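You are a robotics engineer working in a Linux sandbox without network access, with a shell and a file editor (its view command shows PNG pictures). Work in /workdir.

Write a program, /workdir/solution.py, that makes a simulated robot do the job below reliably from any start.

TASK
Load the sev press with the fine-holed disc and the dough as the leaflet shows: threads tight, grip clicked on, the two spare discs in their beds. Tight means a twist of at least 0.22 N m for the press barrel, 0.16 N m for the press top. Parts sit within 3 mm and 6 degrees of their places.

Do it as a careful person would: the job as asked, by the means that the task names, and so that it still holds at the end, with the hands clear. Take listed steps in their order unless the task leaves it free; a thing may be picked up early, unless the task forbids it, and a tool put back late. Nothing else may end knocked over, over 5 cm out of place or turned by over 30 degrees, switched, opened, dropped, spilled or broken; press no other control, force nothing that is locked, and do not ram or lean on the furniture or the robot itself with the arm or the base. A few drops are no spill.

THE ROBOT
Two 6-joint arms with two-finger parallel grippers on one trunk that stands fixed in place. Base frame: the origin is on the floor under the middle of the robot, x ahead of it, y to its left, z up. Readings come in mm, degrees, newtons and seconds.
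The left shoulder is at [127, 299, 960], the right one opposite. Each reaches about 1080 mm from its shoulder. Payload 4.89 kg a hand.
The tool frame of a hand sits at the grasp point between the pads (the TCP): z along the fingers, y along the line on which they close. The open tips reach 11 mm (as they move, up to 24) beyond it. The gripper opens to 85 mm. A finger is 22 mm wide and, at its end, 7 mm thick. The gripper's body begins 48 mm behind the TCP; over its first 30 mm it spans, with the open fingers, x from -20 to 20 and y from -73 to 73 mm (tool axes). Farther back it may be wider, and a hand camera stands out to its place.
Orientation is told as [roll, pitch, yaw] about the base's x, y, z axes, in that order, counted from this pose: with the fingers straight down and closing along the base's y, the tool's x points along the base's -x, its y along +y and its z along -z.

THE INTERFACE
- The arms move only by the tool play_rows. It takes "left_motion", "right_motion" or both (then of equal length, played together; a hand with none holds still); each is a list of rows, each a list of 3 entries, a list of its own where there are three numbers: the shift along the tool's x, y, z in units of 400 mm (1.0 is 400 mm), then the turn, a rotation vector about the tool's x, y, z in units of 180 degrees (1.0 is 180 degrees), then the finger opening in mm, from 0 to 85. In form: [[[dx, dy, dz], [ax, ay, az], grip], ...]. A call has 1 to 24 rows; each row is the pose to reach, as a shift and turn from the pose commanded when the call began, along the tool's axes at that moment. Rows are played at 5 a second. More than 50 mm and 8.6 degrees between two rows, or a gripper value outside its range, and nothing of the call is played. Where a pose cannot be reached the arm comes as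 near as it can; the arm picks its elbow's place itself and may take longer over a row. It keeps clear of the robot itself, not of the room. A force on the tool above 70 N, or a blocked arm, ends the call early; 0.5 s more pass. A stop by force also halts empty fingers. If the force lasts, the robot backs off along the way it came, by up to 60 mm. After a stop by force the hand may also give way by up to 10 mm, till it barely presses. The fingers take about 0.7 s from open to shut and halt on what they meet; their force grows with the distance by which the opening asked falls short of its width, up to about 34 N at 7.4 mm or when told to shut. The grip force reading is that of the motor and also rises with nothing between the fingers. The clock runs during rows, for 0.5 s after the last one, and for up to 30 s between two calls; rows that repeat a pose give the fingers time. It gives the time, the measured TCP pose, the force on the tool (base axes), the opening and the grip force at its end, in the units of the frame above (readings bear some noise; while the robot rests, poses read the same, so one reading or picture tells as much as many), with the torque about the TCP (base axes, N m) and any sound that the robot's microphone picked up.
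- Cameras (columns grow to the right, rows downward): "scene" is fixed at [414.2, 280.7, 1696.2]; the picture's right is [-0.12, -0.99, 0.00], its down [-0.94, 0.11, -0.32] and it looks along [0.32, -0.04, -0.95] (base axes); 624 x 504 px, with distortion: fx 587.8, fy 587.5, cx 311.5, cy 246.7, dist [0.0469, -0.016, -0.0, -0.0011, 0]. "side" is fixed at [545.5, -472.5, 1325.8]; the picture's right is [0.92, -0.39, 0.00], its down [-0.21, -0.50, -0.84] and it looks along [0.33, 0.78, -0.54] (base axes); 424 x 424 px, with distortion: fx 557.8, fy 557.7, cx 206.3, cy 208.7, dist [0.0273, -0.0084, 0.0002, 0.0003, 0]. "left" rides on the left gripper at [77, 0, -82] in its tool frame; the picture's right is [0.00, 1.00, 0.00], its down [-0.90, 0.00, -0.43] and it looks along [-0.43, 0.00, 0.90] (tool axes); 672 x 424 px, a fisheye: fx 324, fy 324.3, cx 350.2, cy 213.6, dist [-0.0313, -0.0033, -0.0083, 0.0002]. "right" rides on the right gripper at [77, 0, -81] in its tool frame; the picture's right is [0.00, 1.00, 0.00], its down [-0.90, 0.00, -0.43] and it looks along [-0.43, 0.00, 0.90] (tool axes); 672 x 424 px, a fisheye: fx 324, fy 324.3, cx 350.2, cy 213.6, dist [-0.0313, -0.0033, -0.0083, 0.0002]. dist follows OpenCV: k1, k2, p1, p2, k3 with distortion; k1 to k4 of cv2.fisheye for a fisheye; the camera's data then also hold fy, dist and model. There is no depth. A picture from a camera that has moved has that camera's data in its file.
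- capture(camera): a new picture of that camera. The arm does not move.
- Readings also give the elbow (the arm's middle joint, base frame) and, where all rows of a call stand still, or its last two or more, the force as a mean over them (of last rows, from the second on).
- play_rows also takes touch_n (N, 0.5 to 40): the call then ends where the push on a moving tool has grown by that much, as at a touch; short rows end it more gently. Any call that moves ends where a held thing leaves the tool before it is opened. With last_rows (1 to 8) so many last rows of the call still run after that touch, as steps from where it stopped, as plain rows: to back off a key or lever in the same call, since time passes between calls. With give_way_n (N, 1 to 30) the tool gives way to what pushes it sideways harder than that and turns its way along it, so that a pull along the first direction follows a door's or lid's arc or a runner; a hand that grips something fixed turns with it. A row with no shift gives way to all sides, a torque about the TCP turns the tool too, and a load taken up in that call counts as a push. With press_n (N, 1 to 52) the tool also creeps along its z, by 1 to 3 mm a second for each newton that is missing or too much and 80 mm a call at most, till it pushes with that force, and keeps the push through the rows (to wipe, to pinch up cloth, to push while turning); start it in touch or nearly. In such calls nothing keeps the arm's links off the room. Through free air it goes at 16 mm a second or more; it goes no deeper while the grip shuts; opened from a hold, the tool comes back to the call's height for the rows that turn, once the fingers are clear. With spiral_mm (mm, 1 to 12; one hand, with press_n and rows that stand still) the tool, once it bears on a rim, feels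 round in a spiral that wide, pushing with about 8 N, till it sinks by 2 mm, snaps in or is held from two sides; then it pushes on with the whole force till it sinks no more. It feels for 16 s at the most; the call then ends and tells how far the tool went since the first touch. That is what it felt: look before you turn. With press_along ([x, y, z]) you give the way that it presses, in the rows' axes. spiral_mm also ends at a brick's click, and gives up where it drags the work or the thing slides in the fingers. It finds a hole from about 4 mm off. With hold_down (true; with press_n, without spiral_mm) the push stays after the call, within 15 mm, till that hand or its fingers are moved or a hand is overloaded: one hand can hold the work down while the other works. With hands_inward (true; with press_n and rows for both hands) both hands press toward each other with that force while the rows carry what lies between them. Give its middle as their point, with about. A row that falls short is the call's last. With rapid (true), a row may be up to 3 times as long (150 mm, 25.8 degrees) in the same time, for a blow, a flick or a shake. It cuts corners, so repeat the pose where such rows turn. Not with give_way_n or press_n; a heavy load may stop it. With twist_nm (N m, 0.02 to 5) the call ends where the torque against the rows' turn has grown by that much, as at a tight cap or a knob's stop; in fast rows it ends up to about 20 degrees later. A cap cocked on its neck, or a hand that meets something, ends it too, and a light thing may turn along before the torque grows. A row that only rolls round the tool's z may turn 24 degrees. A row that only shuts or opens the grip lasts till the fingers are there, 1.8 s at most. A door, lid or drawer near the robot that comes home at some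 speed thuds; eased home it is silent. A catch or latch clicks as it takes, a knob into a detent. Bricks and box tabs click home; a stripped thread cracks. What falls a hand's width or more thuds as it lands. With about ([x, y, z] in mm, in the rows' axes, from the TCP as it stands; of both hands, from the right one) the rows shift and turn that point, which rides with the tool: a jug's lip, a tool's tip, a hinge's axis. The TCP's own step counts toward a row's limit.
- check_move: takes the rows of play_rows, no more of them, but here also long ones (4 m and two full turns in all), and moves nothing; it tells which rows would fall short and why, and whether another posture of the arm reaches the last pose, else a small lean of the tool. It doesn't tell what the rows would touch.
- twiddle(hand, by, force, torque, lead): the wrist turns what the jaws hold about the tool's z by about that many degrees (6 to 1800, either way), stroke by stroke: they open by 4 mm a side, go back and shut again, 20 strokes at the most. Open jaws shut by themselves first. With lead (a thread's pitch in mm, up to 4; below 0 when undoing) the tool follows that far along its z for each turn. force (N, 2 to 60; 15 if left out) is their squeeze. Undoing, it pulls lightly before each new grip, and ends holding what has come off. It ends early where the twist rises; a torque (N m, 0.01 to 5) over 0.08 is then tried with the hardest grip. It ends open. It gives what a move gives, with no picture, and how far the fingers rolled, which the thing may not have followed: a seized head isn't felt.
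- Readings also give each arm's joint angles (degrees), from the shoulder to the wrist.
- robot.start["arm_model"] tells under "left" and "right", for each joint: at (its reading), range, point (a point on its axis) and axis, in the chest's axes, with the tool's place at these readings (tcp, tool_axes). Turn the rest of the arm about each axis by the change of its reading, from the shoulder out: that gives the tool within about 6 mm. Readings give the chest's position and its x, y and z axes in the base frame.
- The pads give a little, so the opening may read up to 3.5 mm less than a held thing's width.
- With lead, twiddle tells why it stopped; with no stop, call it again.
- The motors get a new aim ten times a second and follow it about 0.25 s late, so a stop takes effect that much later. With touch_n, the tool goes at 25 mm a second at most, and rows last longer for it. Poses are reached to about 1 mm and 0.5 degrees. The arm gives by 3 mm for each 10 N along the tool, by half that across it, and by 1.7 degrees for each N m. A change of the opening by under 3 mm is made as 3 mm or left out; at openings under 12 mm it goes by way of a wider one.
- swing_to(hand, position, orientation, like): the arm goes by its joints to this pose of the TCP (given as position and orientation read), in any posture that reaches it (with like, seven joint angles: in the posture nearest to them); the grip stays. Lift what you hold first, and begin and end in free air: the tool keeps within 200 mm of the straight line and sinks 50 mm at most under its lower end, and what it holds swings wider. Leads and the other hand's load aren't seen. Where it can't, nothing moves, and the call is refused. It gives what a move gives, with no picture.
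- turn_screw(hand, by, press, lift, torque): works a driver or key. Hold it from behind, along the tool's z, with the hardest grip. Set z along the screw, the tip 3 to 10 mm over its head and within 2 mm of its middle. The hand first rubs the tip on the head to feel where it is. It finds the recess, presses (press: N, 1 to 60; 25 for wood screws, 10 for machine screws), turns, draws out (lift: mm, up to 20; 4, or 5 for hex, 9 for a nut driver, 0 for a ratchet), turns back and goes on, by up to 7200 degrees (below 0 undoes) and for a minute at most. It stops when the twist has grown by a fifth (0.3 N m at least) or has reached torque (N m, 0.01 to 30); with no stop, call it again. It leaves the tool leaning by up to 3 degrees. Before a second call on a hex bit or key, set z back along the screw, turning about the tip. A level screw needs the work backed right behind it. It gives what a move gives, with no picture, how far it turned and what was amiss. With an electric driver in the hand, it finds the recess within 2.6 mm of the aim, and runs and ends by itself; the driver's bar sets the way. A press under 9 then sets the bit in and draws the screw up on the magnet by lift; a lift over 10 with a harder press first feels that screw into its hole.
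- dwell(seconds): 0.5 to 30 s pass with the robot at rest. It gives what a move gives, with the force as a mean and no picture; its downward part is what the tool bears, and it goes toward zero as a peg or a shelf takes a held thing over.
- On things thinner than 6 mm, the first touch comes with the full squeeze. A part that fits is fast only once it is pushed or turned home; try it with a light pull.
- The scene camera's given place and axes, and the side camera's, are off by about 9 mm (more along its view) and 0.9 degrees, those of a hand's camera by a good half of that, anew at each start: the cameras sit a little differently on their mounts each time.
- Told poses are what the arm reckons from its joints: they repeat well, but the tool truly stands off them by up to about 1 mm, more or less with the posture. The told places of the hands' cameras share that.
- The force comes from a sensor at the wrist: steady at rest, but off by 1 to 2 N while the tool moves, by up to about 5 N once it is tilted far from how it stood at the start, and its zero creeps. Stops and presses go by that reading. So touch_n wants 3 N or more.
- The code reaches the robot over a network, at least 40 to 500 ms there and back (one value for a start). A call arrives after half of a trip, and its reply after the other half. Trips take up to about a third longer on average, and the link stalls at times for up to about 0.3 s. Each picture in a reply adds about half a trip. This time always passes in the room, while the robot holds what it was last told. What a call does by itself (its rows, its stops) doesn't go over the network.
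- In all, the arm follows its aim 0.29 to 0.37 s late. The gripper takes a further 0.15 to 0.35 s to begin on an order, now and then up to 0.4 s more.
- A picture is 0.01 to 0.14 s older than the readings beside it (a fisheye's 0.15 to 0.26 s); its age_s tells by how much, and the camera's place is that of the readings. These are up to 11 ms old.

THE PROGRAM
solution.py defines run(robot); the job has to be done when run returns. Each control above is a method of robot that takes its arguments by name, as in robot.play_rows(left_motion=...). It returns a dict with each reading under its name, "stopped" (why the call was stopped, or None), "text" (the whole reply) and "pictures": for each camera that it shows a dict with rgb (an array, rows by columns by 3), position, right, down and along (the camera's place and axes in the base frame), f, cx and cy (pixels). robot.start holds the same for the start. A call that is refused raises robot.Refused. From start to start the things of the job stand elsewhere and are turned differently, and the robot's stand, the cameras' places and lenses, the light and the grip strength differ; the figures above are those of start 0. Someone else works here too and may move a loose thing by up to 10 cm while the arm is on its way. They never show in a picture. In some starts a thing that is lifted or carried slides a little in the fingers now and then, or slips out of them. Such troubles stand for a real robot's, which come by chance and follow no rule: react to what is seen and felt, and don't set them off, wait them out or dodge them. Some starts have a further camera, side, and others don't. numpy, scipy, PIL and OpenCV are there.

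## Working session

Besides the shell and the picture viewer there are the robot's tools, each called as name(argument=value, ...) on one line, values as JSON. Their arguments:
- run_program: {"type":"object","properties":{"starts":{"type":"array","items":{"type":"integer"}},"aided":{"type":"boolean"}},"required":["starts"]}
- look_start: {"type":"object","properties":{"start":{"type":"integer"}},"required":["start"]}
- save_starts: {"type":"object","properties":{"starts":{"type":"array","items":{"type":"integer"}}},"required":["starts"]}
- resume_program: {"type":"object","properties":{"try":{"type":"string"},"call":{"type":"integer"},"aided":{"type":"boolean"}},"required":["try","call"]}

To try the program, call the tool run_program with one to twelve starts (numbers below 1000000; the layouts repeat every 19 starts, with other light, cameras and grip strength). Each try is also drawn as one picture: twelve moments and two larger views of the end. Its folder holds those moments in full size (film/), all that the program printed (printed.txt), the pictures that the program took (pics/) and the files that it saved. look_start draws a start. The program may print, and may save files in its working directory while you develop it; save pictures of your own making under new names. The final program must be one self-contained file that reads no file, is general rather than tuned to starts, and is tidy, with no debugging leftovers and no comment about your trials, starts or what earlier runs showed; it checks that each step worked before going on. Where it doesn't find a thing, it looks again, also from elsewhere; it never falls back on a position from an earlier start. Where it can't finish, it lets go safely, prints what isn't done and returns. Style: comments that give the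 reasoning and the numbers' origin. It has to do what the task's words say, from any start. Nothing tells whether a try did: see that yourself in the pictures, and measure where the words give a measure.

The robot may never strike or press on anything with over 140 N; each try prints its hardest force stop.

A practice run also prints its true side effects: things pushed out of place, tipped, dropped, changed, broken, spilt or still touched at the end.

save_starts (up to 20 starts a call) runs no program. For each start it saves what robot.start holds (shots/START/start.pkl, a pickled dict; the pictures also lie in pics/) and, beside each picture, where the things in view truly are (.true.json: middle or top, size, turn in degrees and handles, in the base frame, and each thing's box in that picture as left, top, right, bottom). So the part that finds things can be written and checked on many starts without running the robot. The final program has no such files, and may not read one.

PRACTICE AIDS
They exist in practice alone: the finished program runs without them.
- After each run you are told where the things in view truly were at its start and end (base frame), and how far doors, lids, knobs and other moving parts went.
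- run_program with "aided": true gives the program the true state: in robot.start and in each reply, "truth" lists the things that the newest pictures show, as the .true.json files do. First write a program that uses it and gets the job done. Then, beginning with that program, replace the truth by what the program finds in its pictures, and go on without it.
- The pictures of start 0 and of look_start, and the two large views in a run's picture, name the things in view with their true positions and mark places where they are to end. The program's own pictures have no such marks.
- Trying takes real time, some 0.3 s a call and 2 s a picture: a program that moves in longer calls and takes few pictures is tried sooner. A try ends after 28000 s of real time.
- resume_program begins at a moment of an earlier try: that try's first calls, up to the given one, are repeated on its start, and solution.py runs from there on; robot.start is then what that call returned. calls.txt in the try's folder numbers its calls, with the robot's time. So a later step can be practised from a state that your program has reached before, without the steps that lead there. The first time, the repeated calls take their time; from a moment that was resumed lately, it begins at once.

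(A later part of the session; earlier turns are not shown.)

```bash
cd /workdir && ls && ls src dev && wc -l src/*
```

```text
__pycache__
dev
old
pics
runs
shots
solution.py
src
start0
tmp
dev:
base0.py
build.sh
dbg.py
e1.py
e10.py
e11.py
e2.py
e3.py
e4.py
e5.py
e6.py
e7.py
e8.py
e9.py
ed.py
exp.sh
last.sh
lg.py
lib.py
mont.py
t1.py
t2.py
t3.py
t4.py
t5.py
t6.py
t7.py
t8.py
trace.py
vis0.py
x.sh
x1.py
x2.py
x3.py
x4.py
x5.py
xbase.py

src:
a_head.py
b_parts.py
c_view.py
d_find.py
e_hand.py
f_scene.py
g_work.py
h_job.py
  128 src/a_head.py
   67 src/b_parts.py
  208 src/c_view.py
  129 src/d_find.py
   80 src/e_hand.py
  148 src/f_scene.py
  380 src/g_work.py
  257 src/h_job.py
 1397 total
```

```bash
cd /workdir && cat src/a_head.py src/b_parts.py src/e_hand.py src/f_scene.py
```

```text
"""Loads the sev press as its leaflet shows.

The left hand does the work. It calibrates its camera on the stand, finds every part by fitting the
part's shape to the edges in its pictures, and looks again before each grasp and after each step.
Lengths are in mm, angles in degrees, forces in N, all in the base frame unless said otherwise.
"""
import contextlib
import itertools
from collections import namedtuple

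import cv2
import numpy as np
from scipy.optimize import least_squares
from scipy.spatial.transform import Rotation


class Trouble(Exception):
    """A step did not go as planned."""


# ---------------------------------------------------------------- poses

UP = np.array([0.0, 0.0, 1.0])


def vec(*values):
    return np.array(values, float)


def norm(v):
    return np.linalg.norm(v, axis=-1)


def unit(v):
    return v / (norm(v)[..., None] + 1e-12)


def turn(rotvec):
    return Rotation.from_rotvec(rotvec, degrees=True).as_matrix()


def turn_between(a, b):
    """The rotation vector, in the axes a, that takes a to b."""
    return Rotation.from_matrix(a.T @ b).as_rotvec(degrees=True)


def wrap(angle, period=360.0):
    return (angle + period / 2) % period - period / 2


class Pose(namedtuple("Pose", "p R")):
    """A place and its axes (the columns of R)."""

    def of(self, points):
        return np.asarray(points, float) @ self.R.T + self.p

    def into(self, points):
        return (np.asarray(points, float) - self.p) @ self.R

    def __matmul__(self, other):
        return Pose(self.of(other.p), self.R @ other.R)

    def inverse(self):
        return Pose(-self.p @ self.R, self.R.T)

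    def shifted(self, shift):
        return Pose(self.p + shift, self.R)

    def raised(self, height):
        return self.shifted(height * UP)

    def at_height(self, z):
        return self.raised(z - self.p[2])

    def spun(self, angle):
        return Pose(self.p, turn(angle * UP) @ self.R)

    @property
    def yaw(self):
        return np.degrees(np.arctan2(-self.R[0, 1], self.R[1, 1]))

    @property
    def tilt(self):
        return np.degrees(np.arccos(np.clip(self.R[2, 2], -1, 1)))


def upright(p, yaw=0.0):
    return Pose(np.array(p, float), turn(yaw * UP))


def line(a, b, step, sweep=8.0):
    """Poses from a to b, at most `step` mm and `sweep` degrees apart. Yaw goes the way that the wrist
    can: never through 180."""
    lean_a, lean_b = a.spun(-a.yaw).R, b.spun(-b.yaw).R
    lean, yaw = turn_between(lean_a, lean_b), b.yaw - a.yaw
    count = int(max(norm(b.p - a.p) / step, np.hypot(norm(lean), yaw) / sweep)) + 1
    return [Pose(a.p + t * (b.p - a.p), lean_a @ turn(t * lean)).spun(a.yaw + t * yaw)
            for t in np.linspace(0, 1, count + 1)]


FINGERS_DOWN = np.diag([-1.0, 1.0, -1.0])


def tool_axes(yaw, lean=0.0):
    """Fingers down; with a positive lean they point away from the camera's side of the hand."""
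    return turn(yaw * UP) @ turn(vec(0, -lean, 0)) @ FINGERS_DOWN


def tip_reach(opening):
    """How far the tips stand beyond the TCP: they swing on 57 mm links, from 11 (open) to 24."""
    return np.sqrt(57.1 ** 2 - (opening / 2 - 4.9) ** 2) - 32.5


def hand_boxes(opening):
    """Fingers, links and body of the gripper as (low corner, high corner) in the tool's axes."""
    half, tip = opening / 2, tip_reach(opening)
    one_side = [((-11, half, tip - 16), (11, half + 9, tip)),
                ((-11, half, tip - 38), (11, half + 16, tip - 16)),
                ((-20, half + 2, tip - 62), (20, half + 32, tip - 36)),
                ((-20, 0, -85), (20, 73, tip - 62))]
    other_side = [((a[0], -b[1], a[2]), (b[0], -a[1], b[2])) for a, b in one_side]
    return np.array(one_side + other_side + [((-38, -42, -150), (38, 42, -68))], float)


def corners(boxes):
    return np.array([list(itertools.product(*box.T)) for box in boxes])


# ---------------------------------------------------------------- the parts' shapes

def circle(radius, z, x=0.0, y=0.0, corners=48):
    a = np.arange(corners) * 2 * np.pi / corners
    return np.c_[x + radius * np.cos(a), y + radius * np.sin(a), np.full(corners, float(z))]


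def hexagon(across_flats, z, x=0.0):
    return circle(across_flats / np.sqrt(3), z, x, corners=6)


def lathe(*profile):
    """A convex round solid from (radius, height) pairs."""
    return np.vstack([circle(radius, z) for radius, z in profile])


def slab(length, width, heights, corner):
    return np.vstack([circle(corner, z, i * (length / 2 - corner), j * (width / 2 - corner), 16)
                      for z in heights for i in (-1, 1) for j in (-1, 1)])


def on_leaflet(across, up):
    """Points of the leaflet's face, which leans back by 35 degrees from its foot."""
    return np.array([(a, u, 0.0) for a in across for u in up]) @ turn(vec(55, 0, 0)).T + 2 * UP


# A part's origin is the middle of its underside. It is a union of convex solids, whose outline
# shows in a picture, with recesses (rim, depth) whose edges show too. A turn by `period` about its
# axis leaves it the same; that is 0 if it is round. Sizes are the kit's own.
Part = namedtuple("Part", "name solids recesses period", defaults=((), 0))

TABLE_HEIGHT = 740.0  # nominal; it is measured along with the camera's mount
STAND_LENGTH, STAND_WIDTH, STAND_HEIGHT, POCKET_DEPTH, BED_DEPTH = 214.0, 96.0, 28.0, 7.0, 4.0
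POCKET_X, BED_X = -62.0, {"star": 6.0, "slotted": 68.0}
DISC_HEIGHT, POST_HEIGHT = 2.4, 20.0
RING_HEIGHT, LIP_HEIGHT = 18.4, 3.4
BARREL_HEIGHT, DOUGH_HEIGHT, PLUNGER_HEIGHT, TOP_HEIGHT, GRIP_HEIGHT = 105.0, 60.0, 110.0, 26.0, 38.0

STAND = Part("stand", [slab(STAND_LENGTH, STAND_WIDTH, (0, STAND_HEIGHT), 8)],
             [(hexagon(58.7, STAND_HEIGHT - 0.4, POCKET_X), POCKET_DEPTH - 1.4)]
             + [(circle(25.9, STAND_HEIGHT - 0.4, x), BED_DEPTH - 0.6) for x in BED_X.values()], 360)
DISCS = {kind: Part(f"{kind} disc", [circle(24.6, DISC_HEIGHT)], (), period)
         for kind, period in (("star", 60), ("slotted", 180), ("fine-holed", 0))}
RING = Part("ring", [np.vstack([hexagon(57, 0), hexagon(57, 9)]), lathe((28.3, 9), (28.3, RING_HEIGHT))],
            [(circle(20, LIP_HEIGHT), LIP_HEIGHT)], 60)
BARREL = Part("barrel", [lathe((24.7, 0), (24.7, BARREL_HEIGHT))], [(circle(22.3, BARREL_HEIGHT), 0)])
DOUGH = Part("dough", [lathe((17, 0), (19.5, 4.5), (20.3, 30), (19.5, 57.5), (15.5, DOUGH_HEIGHT))])
PLUNGER = Part("plunger", [lathe((21.5, 0), (21.5, 6)), lathe((6, 6), (6, 108), (4.5, PLUNGER_HEIGHT))])
TOP = Part("top", [lathe((28.8, 0), (28.8, 12), (27.8, 15)), lathe((11, 13), (11, TOP_HEIGHT))],
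           [(circle(6.8, TOP_HEIGHT - 0.5), 0)])
GRIP = Part("grip", [lathe((13.7, 0), (13.7, 14)),
                     lathe((13.7, 14), (21, 21), (21, 29), (18, 34), (12, 37), (4, GRIP_HEIGHT))])
# The leaflet is as white as the table, so it is found by the dark plan in its lower right corner.
LEAFLET = Part("leaflet", [on_leaflet((-70, 70), (15, 76))], (), 360)
LEAFLET_FACE = on_leaflet(np.arange(-340, 85, 12), np.arange(0, 325, 12))


def body(part):
    return np.vstack(part.solids)


def above(part, height):
    """What shows of a part that is sunk in a seat up to this height."""
    return part._replace(solids=[np.maximum(solid, (-np.inf, -np.inf, height))
                                 for solid in part.solids if solid[:, 2].max() > height])


# ---------------------------------------------------------------- the hand

CAMERA_PLACE = vec(76.9, 0, -81.4)  # in the tool's axes


class Hand:
    """One arm. Rows count from the pose last commanded, the aim. A free move ends some 0.3 mm off it,
    by chance, so the aim is reckoned on and only nudged by the readings. After a stop, or where the
    two disagree, it is taken from the reading."""

    def __init__(self, robot, side):
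        self.robot, self.side = robot, side
        self.mount, self.frame_offsets = np.zeros(9), []
        self.opening, self.sounds = 85.0, []
        self.read(robot.start)

    def read(self, reply, aim=None):
        def value(name):
            return np.array(reply[f"{self.side}_{name}"], float)

        axes = Rotation.from_euler("xyz", value("orientation"), degrees=True).as_matrix() @ FINGERS_DOWN
        self.pose = self.aim = Pose(value("position"), axes)
        self.force, self.torque = value("ft_force"), value("wrist_torque")
        self.width, self.squeeze = float(value("grip_width")), float(value("grip_force"))
        self.stopped = reply.get("stopped")
        if reply.get("heard"):
            self.sounds.append(str(reply["heard"]))
        if aim and not self.stopped:
            shift, twist = self.pose.p - aim.p, turn_between(aim.R, axes)
            if norm(shift) < 1.4 and norm(twist) < 0.8:
                self.aim = Pose(aim.p + 0.15 * shift, aim.R @ turn(0.15 * twist))

    def rows(self, poses):
        return [[(self.aim.into(pose.p) / 400).tolist(), (turn_between(self.aim.R, pose.R) / 180).tolist(),
                 float(self.opening)] for pose in poses]

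    def play(self, poses, **options):
        """Plays the poses as rows. Gives the reason if that was stopped."""
        for first in range(0, len(poses), 24):
            batch = poses[first:first + 24]
            self.read(self.robot.play_rows(**{f"{self.side}_motion": self.rows(batch)}, **options), batch[-1])
            if self.stopped:
                break
        return self.stopped

    def move(self, target, step=20.0, sweep=8.0, **options):
        return self.play(line(self.aim, target, step, sweep)[1:], **options)

    def settle(self, target, point=(0, 0, 0), within=0.7):
        """Goes to the pose, and does so anew till this point of the tool ends near enough to its place."""
        self.move(target, step=6)
        for _ in range(5):
            if norm((target.of(point) - self.pose.of(point))[:2]) < within:
                break
            self.play([target.shifted(vec(0, 0.8, 1.5))] * 2 + [target])

    def lower_to(self, z, force=3.0, step=1.0):
        """Goes straight down, gently. Tells whether the hand met something."""
        return bool(self.move(self.aim.at_height(z), step=step, touch_n=force))

    def lift(self, height, step=5.0):
        return self.move(self.aim.raised(height), step=step)

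    def open_to(self, opening):
        self.opening = float(np.clip(opening, 0, 85))
        self.play([self.aim] * 2)

    def look(self):
        """A picture from the hand's camera, with the fingers blanked out. The camera's told place and
        the tool's differ by a steady mm or so; that is taken out, so that sight and motion agree."""
        self.play([self.aim])  # a picture is up to 0.26 s older than its pose: come to rest first
        picture = self.robot.capture(camera=self.side)["pictures"][self.side]
        self.frame_offsets.append(self.pose.of(CAMERA_PLACE) - picture["position"])
        self.mount[6:] = np.mean(self.frame_offsets, 0)
        view = View(picture, self.mount)
        for box in corners(hand_boxes(self.width)):
            view.hide(self.pose.of(box))
        return view


# ---------------------------------------------------------------- room for the hand

SHOULDER = vec(60, 420, 960)  # of the left arm; this and the links' lengths are from its arm_model
FULL_STRETCH = 812.0  # upper arm and forearm are 817 together
CAMERA_BOX = ((20, -25, -125), (102, 25, -72))
WRIST_RADIUS = 62.0


def wrist_joints(tool):
    """The middles of the left arm's three wrist joints, from the forearm out."""
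    third = tool.of((0, 0, -242))
    x, y, _ = third - SHOULDER
    swing = np.arctan2(y, x) + np.arcsin(134 / max(np.hypot(x, y), 134))
    leftward = vec(-np.sin(swing), np.cos(swing), 0)
    second = third - 100 * unit(np.cross(tool.R[:, 2], leftward))
    return np.array([second + 134 * leftward, second, third])


def stretch(tool):
    return norm(wrist_joints(tool)[0] - SHOULDER)


def within_reach(tool):
    """The pose, drawn towards the shoulder as far as the arm's length asks."""
    while stretch(tool) > FULL_STRETCH:
        tool = tool.shifted(2 * unit((SHOULDER - tool.p) * (1, 1, 0)))
    return tool


def right_hand_on(point):
    """The right tool's pose for holding an upright rod there from the side, if the arm is long enough.
    Tipped down a little, the hand reaches farther, but its fingers take up more of the rod."""
    mirrored = point * (1, -1, 1)  # the arms are mirror images
    x, y, _ = mirrored - SHOULDER
    yaw = np.degrees(np.arctan2(y, x))
    for lean in (75, 70):
        axes = tool_axes(yaw, lean)
        tool = Pose(mirrored - 15 * axes[:, 2], axes)
        if stretch(tool) < FULL_STRETCH:
            return Pose(tool.p * (1, -1, 1), tool_axes(-yaw, lean))
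    return None


def surface(part):
    """Points 6 to 8 mm apart on the walls of the part's solids."""
    points = []
    for solid in part.solids:
        rim = cv2.convexHull(solid[:, :2].astype(np.float32))[:, 0]
        rim = np.vstack([rim, rim[:1]])
        length = np.r_[0, np.cumsum(norm(np.diff(rim, axis=0)))]
        x, y = (np.interp(np.arange(0, length[-1], 6), length, column) for column in rim.T)
        low, high = solid[:, 2].min(), solid[:, 2].max()
        points += [np.c_[x, y, np.full_like(x, z)] for z in np.linspace(low, high, int((high - low) / 8) + 2)]
    return np.vstack(points)


def over_stand(stand, points, margin=0.0):
    return np.all(np.abs(stand.into(points)[..., :2]) < vec(STAND_LENGTH, STAND_WIDTH) / 2 + margin, -1)


class Scene:
    """What is known to stand where."""

    def __init__(self):
        self.table = TABLE_HEIGHT
        self.poses, self.points = {}, {}

    def note(self, part, pose):
        self.poses[part.name] = pose
        self.points[part.name] = pose.of(LEAFLET_FACE if part is LEAFLET else surface(part))

    def forget(self, part):
        self.poses.pop(part.name, None)
        self.points.pop(part.name, None)

    def shift_table(self, rise):
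        self.table += rise
        self.poses = {name: pose.raised(rise) for name, pose in self.poses.items()}

    def obstacles(self, without=()):
        skipped = [part.name for part in without]
        return np.vstack([np.zeros((0, 3))] + [p for name, p in self.points.items() if name not in skipped])

    def update(self, views, parts):
        """Finds these parts anew. The best matches are taken first, and each claims its place."""
        found = []
        for part in parts:
            self.poses.pop(part.name, None)
            if not is_disc(part):
                for tilt in {0.0, LYING_TILT.get(part.name, 0.0)}:
                    found += sightings(views, part, self.table, tilt)
        if any(map(is_disc, parts)):
            found += [*disc_sightings(views, self.table + POST_HEIGHT), *disc_sightings(views, self.table)]
        wanted, claimed = {part.name for part in parts}, []
        for _, part, pose in sorted(found, key=lambda sighting: -sighting[0]):
            place = middle(part, pose)
            on_stand = over_stand(self.poses["stand"], place)
            if part.name in wanted and not on_stand and all(norm((place - p)[:2]) > 35 for p, _ in claimed):
                wanted.remove(part.name)
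                claimed.append((place, pose.of(body(part))))
                self.note(part, pose)
                if is_disc(part):  # its post stays when it goes
                    self.points.setdefault(f"post of the {part.name}", pose.of(circle(25, 0, corners=24)))
        # Whatever else is strongly coloured, such as folded clothes, is taken to be 45 mm high.
        for view, solid in itertools.product(views, [s for _, s in claimed] + [self.points["stand"]]):
            view.hide(solid)
        others = GRID[::4, ::4][table_map(views, self.table + 25, (-0.5, -0.4, 0.5, 0.6), (1, 0, 0, 1))[::4, ::4] > 0.8]
        self.points["other things"] = np.vstack([others + (self.table + z) * UP for z in (15, 30, 45)])

    def clearance(self, tool, opening, obstacles, load=None):
        """The gap from the hand, its wrist and its load (points in the tool's axes) to the obstacles.
        The table counts too, but not for the fingertips."""
        bulk = [CAMERA_BOX] if load is None else [CAMERA_BOX, (load.min(0), load.max(0))]
        low, high = np.vstack([hand_boxes(opening), bulk]).transpose(1, 0, 2)
        near = tool.into(obstacles[norm(obstacles - tool.p) < 200])[:, None]
        wrist = wrist_joints(tool)
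        wrist = np.vstack([wrist, (wrist[1:] + wrist[:-1]) / 2])
        return min(norm(near - np.clip(near, low, high)).min(initial=np.inf),
                   norm(obstacles[::3, None] - wrist).min(initial=np.inf) - WRIST_RADIUS,
                   tool.of(corners(np.array(bulk, float)))[..., 2].min() - self.table,
                   wrist[:, 2].min() - WRIST_RADIUS - self.table)

    def cost(self, tool, opening, obstacles, rise):
        """How awkward a pose is, from which the hand has to rise by so much: infinite if it won't do.
        Best is an upright, unturned hand with 25 mm of room, on an arm that is neither stretched nor
        folded and doesn't stand out to the left of the table, where a wall may be."""
        wrist, reach = wrist_joints(tool), max(stretch(tool), stretch(tool.raised(rise)))
        last_joint = np.degrees(np.arccos(np.clip(unit(wrist[1] - wrist[2]) @ tool.R[:, 0], -1, 1)))
        if reach > FULL_STRETCH or stretch(tool) < 300 or max(last_joint, abs(tool.yaw)) > 162:
            return np.inf
        gap = self.clearance(tool, opening, obstacles)
        if gap < 1.5:
            return np.inf
        excess = max(0, reach - 785) + max(0, 380 - stretch(tool)) / 3 + max(0, wrist[0, 1] - 670)
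        return 200 / min(gap, 25) + 0.6 * (180 - tool.tilt) + 0.03 * abs(tool.yaw) + 0.4 * excess

    def route(self, start, goal, opening, load=None):
        """Up, across and down, at the least height that leaves 15 mm of room."""
        obstacles = self.obstacles()
        lowest = max(start.p[2], goal.p[2])
        for z in np.arange(lowest, max(lowest, self.table + 330) + 1, 10):
            across = [within_reach(pose) for pose in line(start.at_height(z), goal.at_height(z), 28)]
            if all(self.clearance(pose, opening, obstacles, load) > 15 for pose in across):
                # Each corner is in twice, so that the arm doesn't cut it.
                return line(start, across[0], 20)[1:] + across + line(across[-1], goal, 20)
        raise Trouble("there is no free way for the hand")
```

```bash
cd /workdir && cat src/g_work.py
```

```text
# ---------------------------------------------------------------- taking, carrying and fitting

# How a part is held: the jaws' reading, the height on the part's axis that comes between the pads,
# and how far the tips reach past that point.
Hold = namedtuple("Hold", "width height past")
HOLDS = {"ring": Hold(56.3, 14.5, 4),  # by its round neck, clear of the six-sided foot
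         "barrel": Hold(49.5, 90, 15),  # any deeper, and its rim would meet the knuckles
         "dough": Hold(33, 48, 10),
         "plunger": Hold(12, 97, 12),
         "top": Hold(57.3, 12, 2.5),  # barely, since the rod comes up through it towards the palm
         "grip": Hold(41.6, 25, 10),
         **{disc.name: Hold(48.8, 1.2, 3.2) for disc in DISCS.values()}}
LYING_HOLDS = {"barrel": Hold(49.5, 66, 8), "dough": Hold(33, 38, 8),
               "plunger": Hold(12, 62, 7), "grip": Hold(41.6, 25, 8)}
Grasp = namedtuple("Grasp", "hold yaw lean flipped")

# Places for the TCP from which the camera sees the table's working area, 300 mm above it.
VIEWPOINTS = [((700, 400), 0, 0), ((700, 100), 0, 0), ((870, 130), 0, 10), ((880, 400), 0, 5)]
OTHER_VIEWPOINTS = [((790, 440), -70, -10), ((780, 230), -70, -5), ((760, 100), 70, -5), ((760, 440), 70, 0)]
# Where a part that has caught on a rim is tried next; the seats have about 0.9 mm of play.
FEELING_OFFSETS = np.vstack([np.zeros(3), circle(1.0, 0, corners=6), circle(2.0, 0, corners=12)])
PITCH = 2.0  # of both threads
LOADED_STAND_CENTRE = (-25, 0, 14)  # the press, in the pocket, weighs nearly as much as the stand


def end_for_end(part, pose):
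    """A part whose ends are alike, described with the other end as its underside."""
    return pose @ Pose(body(part)[:, 2].max() * UP, turn(vec(180, 0, 0)))


def jaw_gap(hold):
    """The opening with which the jaws go round a part; the dough is 7 mm wider than it reads."""
    return hold.width + (14 if hold.width > 40 else 24)


def heading(pose):
    return np.degrees(np.arctan2(pose.R[1, 2], pose.R[0, 2]))


def fingertips_at(point, yaw, lean):
    """The tool's pose that puts the tips of the shut fingers at the point."""
    axes = tool_axes(yaw, lean)
    return Pose(point - tip_reach(0) * axes[:, 2], axes)


class Worker:
    """The left hand's skills."""

    def __init__(self, robot):
        self.hand, self.right, self.scene = Hand(robot, "left"), Hand(robot, "right"), Scene()
        self.loose = [*DISCS.values(), RING, BARREL, DOUGH, PLUNGER, TOP, GRIP]
        self.fitted = [STAND]
        self.held = None  # the part in the hand
        self.in_hand = self.taken_from = None  # its pose in the tool's axes, and where it stood

    # ---- moving and looking

    def travel(self, goal):
        hand = self.hand
        load = self.in_hand.of(body(self.held)) if self.held else None
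        stopped = hand.play(self.scene.route(hand.pose, goal, max(hand.width, hand.opening), load))
        if stopped or norm(hand.pose.p - goal.p) > 8:
            raise Trouble(f"the hand did not arrive ({stopped})")

    def look_at(self, point, yaw, height=45.0):
        """A picture with the open hand at least so high over the point, and higher if things are in the way."""
        tool = within_reach(Pose(point + height * UP, tool_axes(yaw)))
        while self.scene.clearance(tool, 85, self.scene.obstacles()) < 18:
            tool = within_reach(tool.raised(8))
        self.hand.opening = 85
        self.travel(tool)
        return self.hand.look()

    def overview(self, viewpoints, height=300.0):
        views = []
        for (x, y), yaw, lean in viewpoints:
            self.travel(within_reach(Pose(vec(x, y, self.scene.table + height), tool_axes(yaw, lean))))
            self.hand.opening = 85
            views.append(self.hand.look())
        return views

    def inspect(self, point):
        """Two close views from unlike sides, beginning with the nearer."""
        return [self.look_at(point, yaw) for yaw in sorted((-60, 60), key=lambda a: abs(a - self.hand.pose.yaw))]

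    def survey(self, part):
        """Looks the table over for the loose parts; from other sides too, if this one is missing."""
        for viewpoints in (VIEWPOINTS, OTHER_VIEWPOINTS):
            views = self.overview(viewpoints)
            self.follow_stand(views)
            self.scene.update(views, self.loose)
            if part.name in self.scene.poses:
                return
        raise Trouble(f"the {part.name} is not to be seen")

    def follow_stand(self, views):
        """Notes where the stand and all in it are, if it has been moved by more than such views err."""
        old = self.scene.poses["stand"]
        for view, part in itertools.product(views, self.fitted[1:]):
            view.hide(self.scene.poses[part.name].of(body(part)))
        pose, match = locate(views, STAND, old)
        if match < LEAST_MATCH:
            guesses = likely_places(views, STAND, resting(STAND, self.scene.table), 3)
            pose, match = max((locate(views, STAND, g) for g in guesses if abs(wrap(g.yaw - old.yaw)) < 90),
                              key=lambda found: found[1], default=(old, 0))
        if match < 0.5:
            raise Trouble("the stand is not where it was")
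        if norm(pose.p - old.p) > 2.5 or abs(wrap(pose.yaw - old.yaw)) > 2:
            self.move_stand(pose)

    def move_stand(self, pose):
        change = pose @ self.scene.poses["stand"].inverse()
        for part in self.fitted:
            self.scene.note(part, change @ self.scene.poses[part.name])

    def calibrate(self):
        """Fits the stand and the camera's mount together. Views with the hand turned both ways show the
        mount's shift, views from two heights its tilt. The high ones also tell where it is safe to go low.
        Sight hardly tells the table's height from the camera's, so that is felt."""
        self.hand.mount[:6] = 0
        far = self.overview(VIEWPOINTS)
        try:
            stand = find_stand(far)
        except Trouble:
            far = self.overview(OTHER_VIEWPOINTS)
            stand = find_stand(far)
        x, y, _ = stand.p
        views = self.overview([((x, y + 17), 90, 0), ((x - 40, y), 0, 20), ((x, y - 17), -90, 0)], 200)
        stand, match = calibrate_roughly(far + views, stand)
        if match < 0.75:
            raise Trouble("the views of the stand disagree")
        self.scene.table = stand.p[2]
        self.scene.note(STAND, stand)
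        self.scene.update(far, [*self.loose, LEAFLET])
        views += [self.look_at(stand.p + STAND_HEIGHT * UP, yaw, 55) for yaw in (-90, 90, 0)]
        flat_spot = stand.of((np.mean([*BED_X.values()]), 32, STAND_HEIGHT))
        stand = stand.at_height(self.feel_top(flat_spot) - STAND_HEIGHT)
        self.hand.lift(25)
        # The stand's outer edges are rounded; its recesses are sharp.
        stand, match = fit(views, STAND._replace(solids=[]), stand, SLIDE_SPIN, (8, 6, 4, 3, 2, 2), calibrate=True)
        if match < 0.7:
            raise Trouble("the views of the stand disagree")
        self.scene.shift_table(stand.p[2] - self.scene.table)
        self.scene.note(STAND, stand)

    # ---- taking a part

    def tool_for(self, part, pose, grasp):
        """The tool's pose for a grasp. Over a lying part the yaw counts from its axis."""
        hold, lean, yaw = grasp.hold, np.radians(grasp.lean), grasp.yaw
        if is_lying(pose):
            yaw = wrap(yaw + heading(pose))
        point = (end_for_end(part, pose) if grasp.flipped else pose).of((0, 0, hold.height))
        corner = hold.past * np.cos(lean) + 11 * abs(np.sin(lean))  # of a tip, below that point
        if not is_lying(pose):
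            point[2] += corner - hold.past
        point[2] = max(point[2], self.scene.table + 0.5 + corner)
        axes = tool_axes(yaw, grasp.lean)
        return Pose(point - (tip_reach(hold.width) - hold.past) * axes[:, 2], axes)

    def plan(self, part, grasps, targets, rise, receivers=()):
        """The least awkward pair of a grasp and one of the (penalty, pose) at which the part may end."""
        pose, opening = self.scene.poses[part.name], jaw_gap(grasps[0].hold)
        round_part, round_target = self.scene.obstacles([part]), self.scene.obstacles([part, *receivers])
        tools = [self.tool_for(part, pose, grasp) for grasp in grasps]
        costs = [self.scene.cost(tool, opening, round_part, 45) for tool in tools]
        least, best = np.inf, None
        for index in np.argsort(costs):
            if costs[index] + 8 >= least:  # no pose costs less than 8
                break
            grasp = grasps[index]
            tool_on_part = (end_for_end(part, pose) if grasp.flipped else pose).inverse() @ tools[index]
            for penalty, target in targets:
                total = costs[index] + penalty + self.scene.cost(target @ tool_on_part, opening, round_target, rise)
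                if total < least:
                    least, best = total, (grasp, target)
        if best is None:
            raise Trouble(f"there is no room to take the {part.name}")
        return best

    def take(self, part, grasp):
        """Looks at the part from just above, since it may have been moved, and then grips it."""
        hand, pose = self.hand, self.scene.poses[part.name]
        tool = self.tool_for(part, pose, grasp)
        hover = tool.at_height(self.scene.points[part.name][:, 2].max() + 42)
        while self.scene.clearance(within_reach(hover), 85, self.scene.obstacles()) < 8:
            hover = hover.raised(8)
        hand.opening = 85
        self.travel(within_reach(hover))
        view = hand.look()
        pose, match = locate([view], part, pose)
        if is_disc(part):
            read, pose, likeness = read_disc(view, pose)
            match = match if read is part and likeness > 0.4 else 0.0
        if match < LEAST_MATCH:
            self.scene.poses.pop(part.name)
            raise Trouble(f"the {part.name} is not where it was")
        self.scene.note(part, pose)
        tool = self.tool_for(part, pose, grasp)
        hand.opening = jaw_gap(grasp.hold)
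        hand.move(within_reach(tool.at_height(hand.pose.p[2])), step=2)
        if hand.move(tool.raised(4), step=5, touch_n=5):
            raise Trouble(f"the hand met something over the {part.name}")
        hand.move(tool)
        self.grip(part, grasp.hold)
        self.taken_from = end_for_end(part, pose) if grasp.flipped else pose
        in_hand = hand.pose.inverse() @ self.taken_from
        self.in_hand = in_hand.shifted(in_hand.of((0, 0, grasp.hold.height)) * (0, -1, 0))  # the jaws centre it
        self.held = part
        self.scene.forget(part)
        if hand.lift(12):
            raise Trouble(f"the {part.name} did not come up")

    def grip(self, part, hold):
        hand = self.hand
        if part is DOUGH:  # it weighs under 1 N and dents from 7 N on; each mm adds about 2 N
            for opening in hold.width + vec(0.5, -0.5, -1.5):
                hand.open_to(opening + 5)  # the jaws make no change under 3 mm
                hand.open_to(opening)
                if hand.squeeze > 3.3:
                    break
        else:
            hand.open_to(hold.width - 9)  # 7.4 mm short gives the full force
        if abs(hand.width - hold.width) > 3.5 or hand.squeeze < 2:
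            raise Trouble(f"the jaws missed the {part.name}")

    def fetch(self, part, seat, rise):
        """Takes the part in a way that suits its seat. Gives the seat, turned as the part will be."""
        if part.name not in self.scene.poses:
            self.survey(part)
        if is_lying(self.scene.poses[part.name]):
            self.stand_up(part)
        leans = (0,) if is_disc(part) else (0, 10, 20, 30)  # leaning lengthens the reach by 4 mm a degree
        grasps = [Grasp(HOLDS[part.name], yaw, lean, False) for yaw in range(-150, 151, 10) for lean in leans]
        targets = [(0, seat.spun(angle)) for angle in range(0, 360, part.period or 20)]
        grasp, target = self.plan(part, grasps, targets, rise, self.fitted)
        self.take(part, grasp)
        return target

    def stand_up(self, part):
        """Takes a lying part with the hand leaning one way and sets it on end by leaning the other way."""
        here = middle(part, self.scene.poses[part.name])
        # A part may lie over the table's edge. What is between the things on it is table for sure.
        hull = cv2.convexHull(np.array([p.mean(0)[:2] for name, p in self.scene.points.items()
                                        if name in self.scene.poses], np.float32))
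        others = self.scene.obstacles([part])
        others = others[others[:, 2] < self.scene.table + 50, :2]
        spots = GRID[::10, ::10, :2].reshape(-1, 2)
        spots = [spot for spot in spots[np.argsort(norm(spots - here[:2]))]
                 if cv2.pointPolygonTest(hull, tuple(spot), True) > 8 and norm(others - spot).min() > 42]
        targets = [(0.05 * norm(spot - here[:2]), upright((*spot, self.scene.table), yaw))
                   for spot in spots[:24:4] for yaw in range(0, 360, 30)]
        grasps = [Grasp(LYING_HOLDS[part.name], yaw, lean, flipped) for yaw in (0, 180)
                  for lean in (-55, -45, -30, 30) for flipped in {False, LYING_TILT[part.name] == 90}]
        grasp, target = self.plan(part, grasps, targets, 60)
        self.take(part, grasp)
        tool = self.carry(target, 22)
        self.hand.move(tool.raised(5), step=5)
        if not self.hand.lower_to(tool.p[2] - 6):
            raise Trouble(f"the {part.name} found no table under it")
        self.scene.note(part, upright((*(self.hand.pose @ self.in_hand).p[:2], self.scene.table)))
        self.release(jaw_gap(grasp.hold))

    # ---- putting it in

    def carry(self, target, height):
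        """Brings the held part over its target and looks whether it has slid in the jaws. Gives the
        tool's pose that puts it at the target."""
        hand, part = self.hand, self.held
        self.travel(within_reach(target.raised(height) @ self.in_hand.inverse()))
        if hand.squeeze < 1.5 or part is not DOUGH and hand.width < hand.opening + 3:
            raise Trouble(f"the {part.name} has slipped out")
        view = hand.look()
        self.check_hold(view)
        if over_stand(self.scene.poses["stand"], target.p):
            view.hide((hand.pose @ self.in_hand).of(body(part)))
            stand = self.scene.poses["stand"]
            self.follow_stand([view])
            if self.scene.poses["stand"] is not stand:
                raise Trouble("the stand has been moved")
        return target @ self.in_hand.inverse()

    def check_hold(self, view):
        hand, part = self.hand, self.held
        believed = hand.pose @ self.in_hand
        freedoms = np.vstack([np.c_[hand.pose.R.T, np.zeros((3, 3))], np.r_[0, 0, 0, hand.pose.R[:, 1]]])
        seen, match = fit([view], part, believed, freedoms, (3, 2, 2))
        return believed, seen, match

    def insert(self, tool, depth):
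        """Lowers the held part into a seat of that depth, till the tool is at this pose. Where it catches
        on the rim, it is lifted and tried a little aside: rubbing would drag the light stand along."""
        hand = self.hand
        for offset in FEELING_OFFSETS:
            hand.settle(tool.raised(depth + 3).shifted(offset), self.in_hand.p)
            met = hand.lower_to(tool.p[2] - 3)
            if hand.pose.p[2] - tool.p[2] < depth / 2:
                return met
            hand.lift(3)
        raise Trouble(f"the {self.held.name} does not go in")

    def release(self, opening):
        self.hand.open_to(opening)
        self.held = None

    def let_go(self):
        """After trouble: puts what is still held back where it stood, and opens the jaws."""
        hand, part = self.hand, self.held
        if part and hand.squeeze > 1.5 and (part is DOUGH or hand.width > hand.opening + 3):
            tool = self.taken_from @ self.in_hand.inverse()
            with contextlib.suppress(Trouble):
                self.travel(within_reach(tool.raised(22)))
            hand.lower_to(tool.p[2] - 3, step=2)
            self.scene.note(part, self.taken_from)
        self.release(hand.width + 12)

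    def screw_on(self, part, torque):
        """Turns a part that rests on its thread clockwise till it is tight."""
        hand, hold = self.hand, HOLDS[part.name]
        tool = self.tool_for(part, self.scene.poses[part.name], Grasp(hold, 150, 0, False))
        hand.opening = jaw_gap(hold)
        self.travel(within_reach(tool.at_height(hand.pose.p[2])))
        if hand.move(tool.raised(3), step=5, touch_n=5):
            raise Trouble(f"the hand met something over the {part.name}")
        for _ in range(8):  # three turns seat it, and it may take one more to catch the thread
            hand.settle(tool)
            self.grip(part, hold)
            height = hand.pose.p[2]
            # The thread runs at 0.04 N m; a regrip alone changes the reading by up to 0.1.
            seated = hand.move(hand.aim.spun(-250), sweep=6, press_n=5, twist_nm=0.14)
            tool = tool.raised(-np.clip(height - hand.pose.p[2], 0, PITCH * 250 / 360))
            tight = seated and self.tighten(torque)
            hand.open_to(jaw_gap(hold))
            hand.lift(3)  # takes back the push
            if tight:
                return
        raise Trouble(f"the {part.name} does not tighten")

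    def tighten(self, torque):
        """Turns on in small steps and reads the torque at rest. It climbs slowly over the last 25
        degrees of a thread, then by 0.1 N m a degree."""
        hand = self.hand
        while hand.torque[2] < torque and hand.pose.yaw > -155:
            angle = -4 if hand.torque[2] < 0.18 else -1.5
            hand.play([hand.aim.spun(angle / 2)] + [hand.aim.spun(angle)] * 2)
        return hand.torque[2] >= torque

    def feel_top(self, point):
        """Sets the shut fingertips on what should end at this point. Gives the height at which they meet it."""
        hand = self.hand
        tools = [fingertips_at(point, 0, lean) for lean in (0, 3, 6)]
        tool = next((t for t in tools if stretch(t.raised(10)) < FULL_STRETCH), tools[-1])
        self.travel(within_reach(tool.raised(32)))
        hand.open_to(0)
        if not hand.move(tool.raised(6), step=5, touch_n=3) and not hand.lower_to(tool.p[2] - 8):
            raise Trouble("the fingers met nothing")
        return hand.pose.p[2] - tool.p[2] + point[2]

    def push_stand(self, shift):
        """Slides the stand along one of its axes with the shut fingers. They push towards its centre of
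        weight, so that it hardly turns."""
        hand, scene, stand, way = self.hand, self.scene, self.scene.poses["stand"], unit(shift)
        inward = np.round(way @ stand.R)
        face = stand.of(np.where(inward, -inward * (STAND_LENGTH, STAND_WIDTH, 0) / 2, LOADED_STAND_CENTRE))
        tools = [fingertips_at(face - 24 * way, yaw, lean)
                 for yaw in range(-150, 151, 15) for lean in range(-30, 31, 15)]
        near, far = scene.obstacles() - 10 * way, scene.obstacles(self.fitted) - shift
        costs = [scene.cost(tool, 0, np.vstack([near, far]), 40) for tool in tools]
        if min(costs) == np.inf:
            raise Trouble("there is no room to push the stand")
        tool = tools[np.argmin(costs)]
        self.travel(within_reach(tool.at_height(hand.pose.p[2])))
        hand.open_to(0)
        self.travel(tool.raised(30))
        if hand.lower_to(tool.p[2], force=5, step=4) or not hand.move(tool.shifted(25 * way), step=2, touch_n=3):
            raise Trouble("the fingers did not come to the stand's side")
        hand.move(hand.aim.shifted(shift), step=2.5)
        self.move_stand(stand.shifted(shift))
        hand.move(hand.aim.shifted(-15 * way), step=4)
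        self.follow_stand(self.inspect(stand.p + shift + 150 * UP))
```

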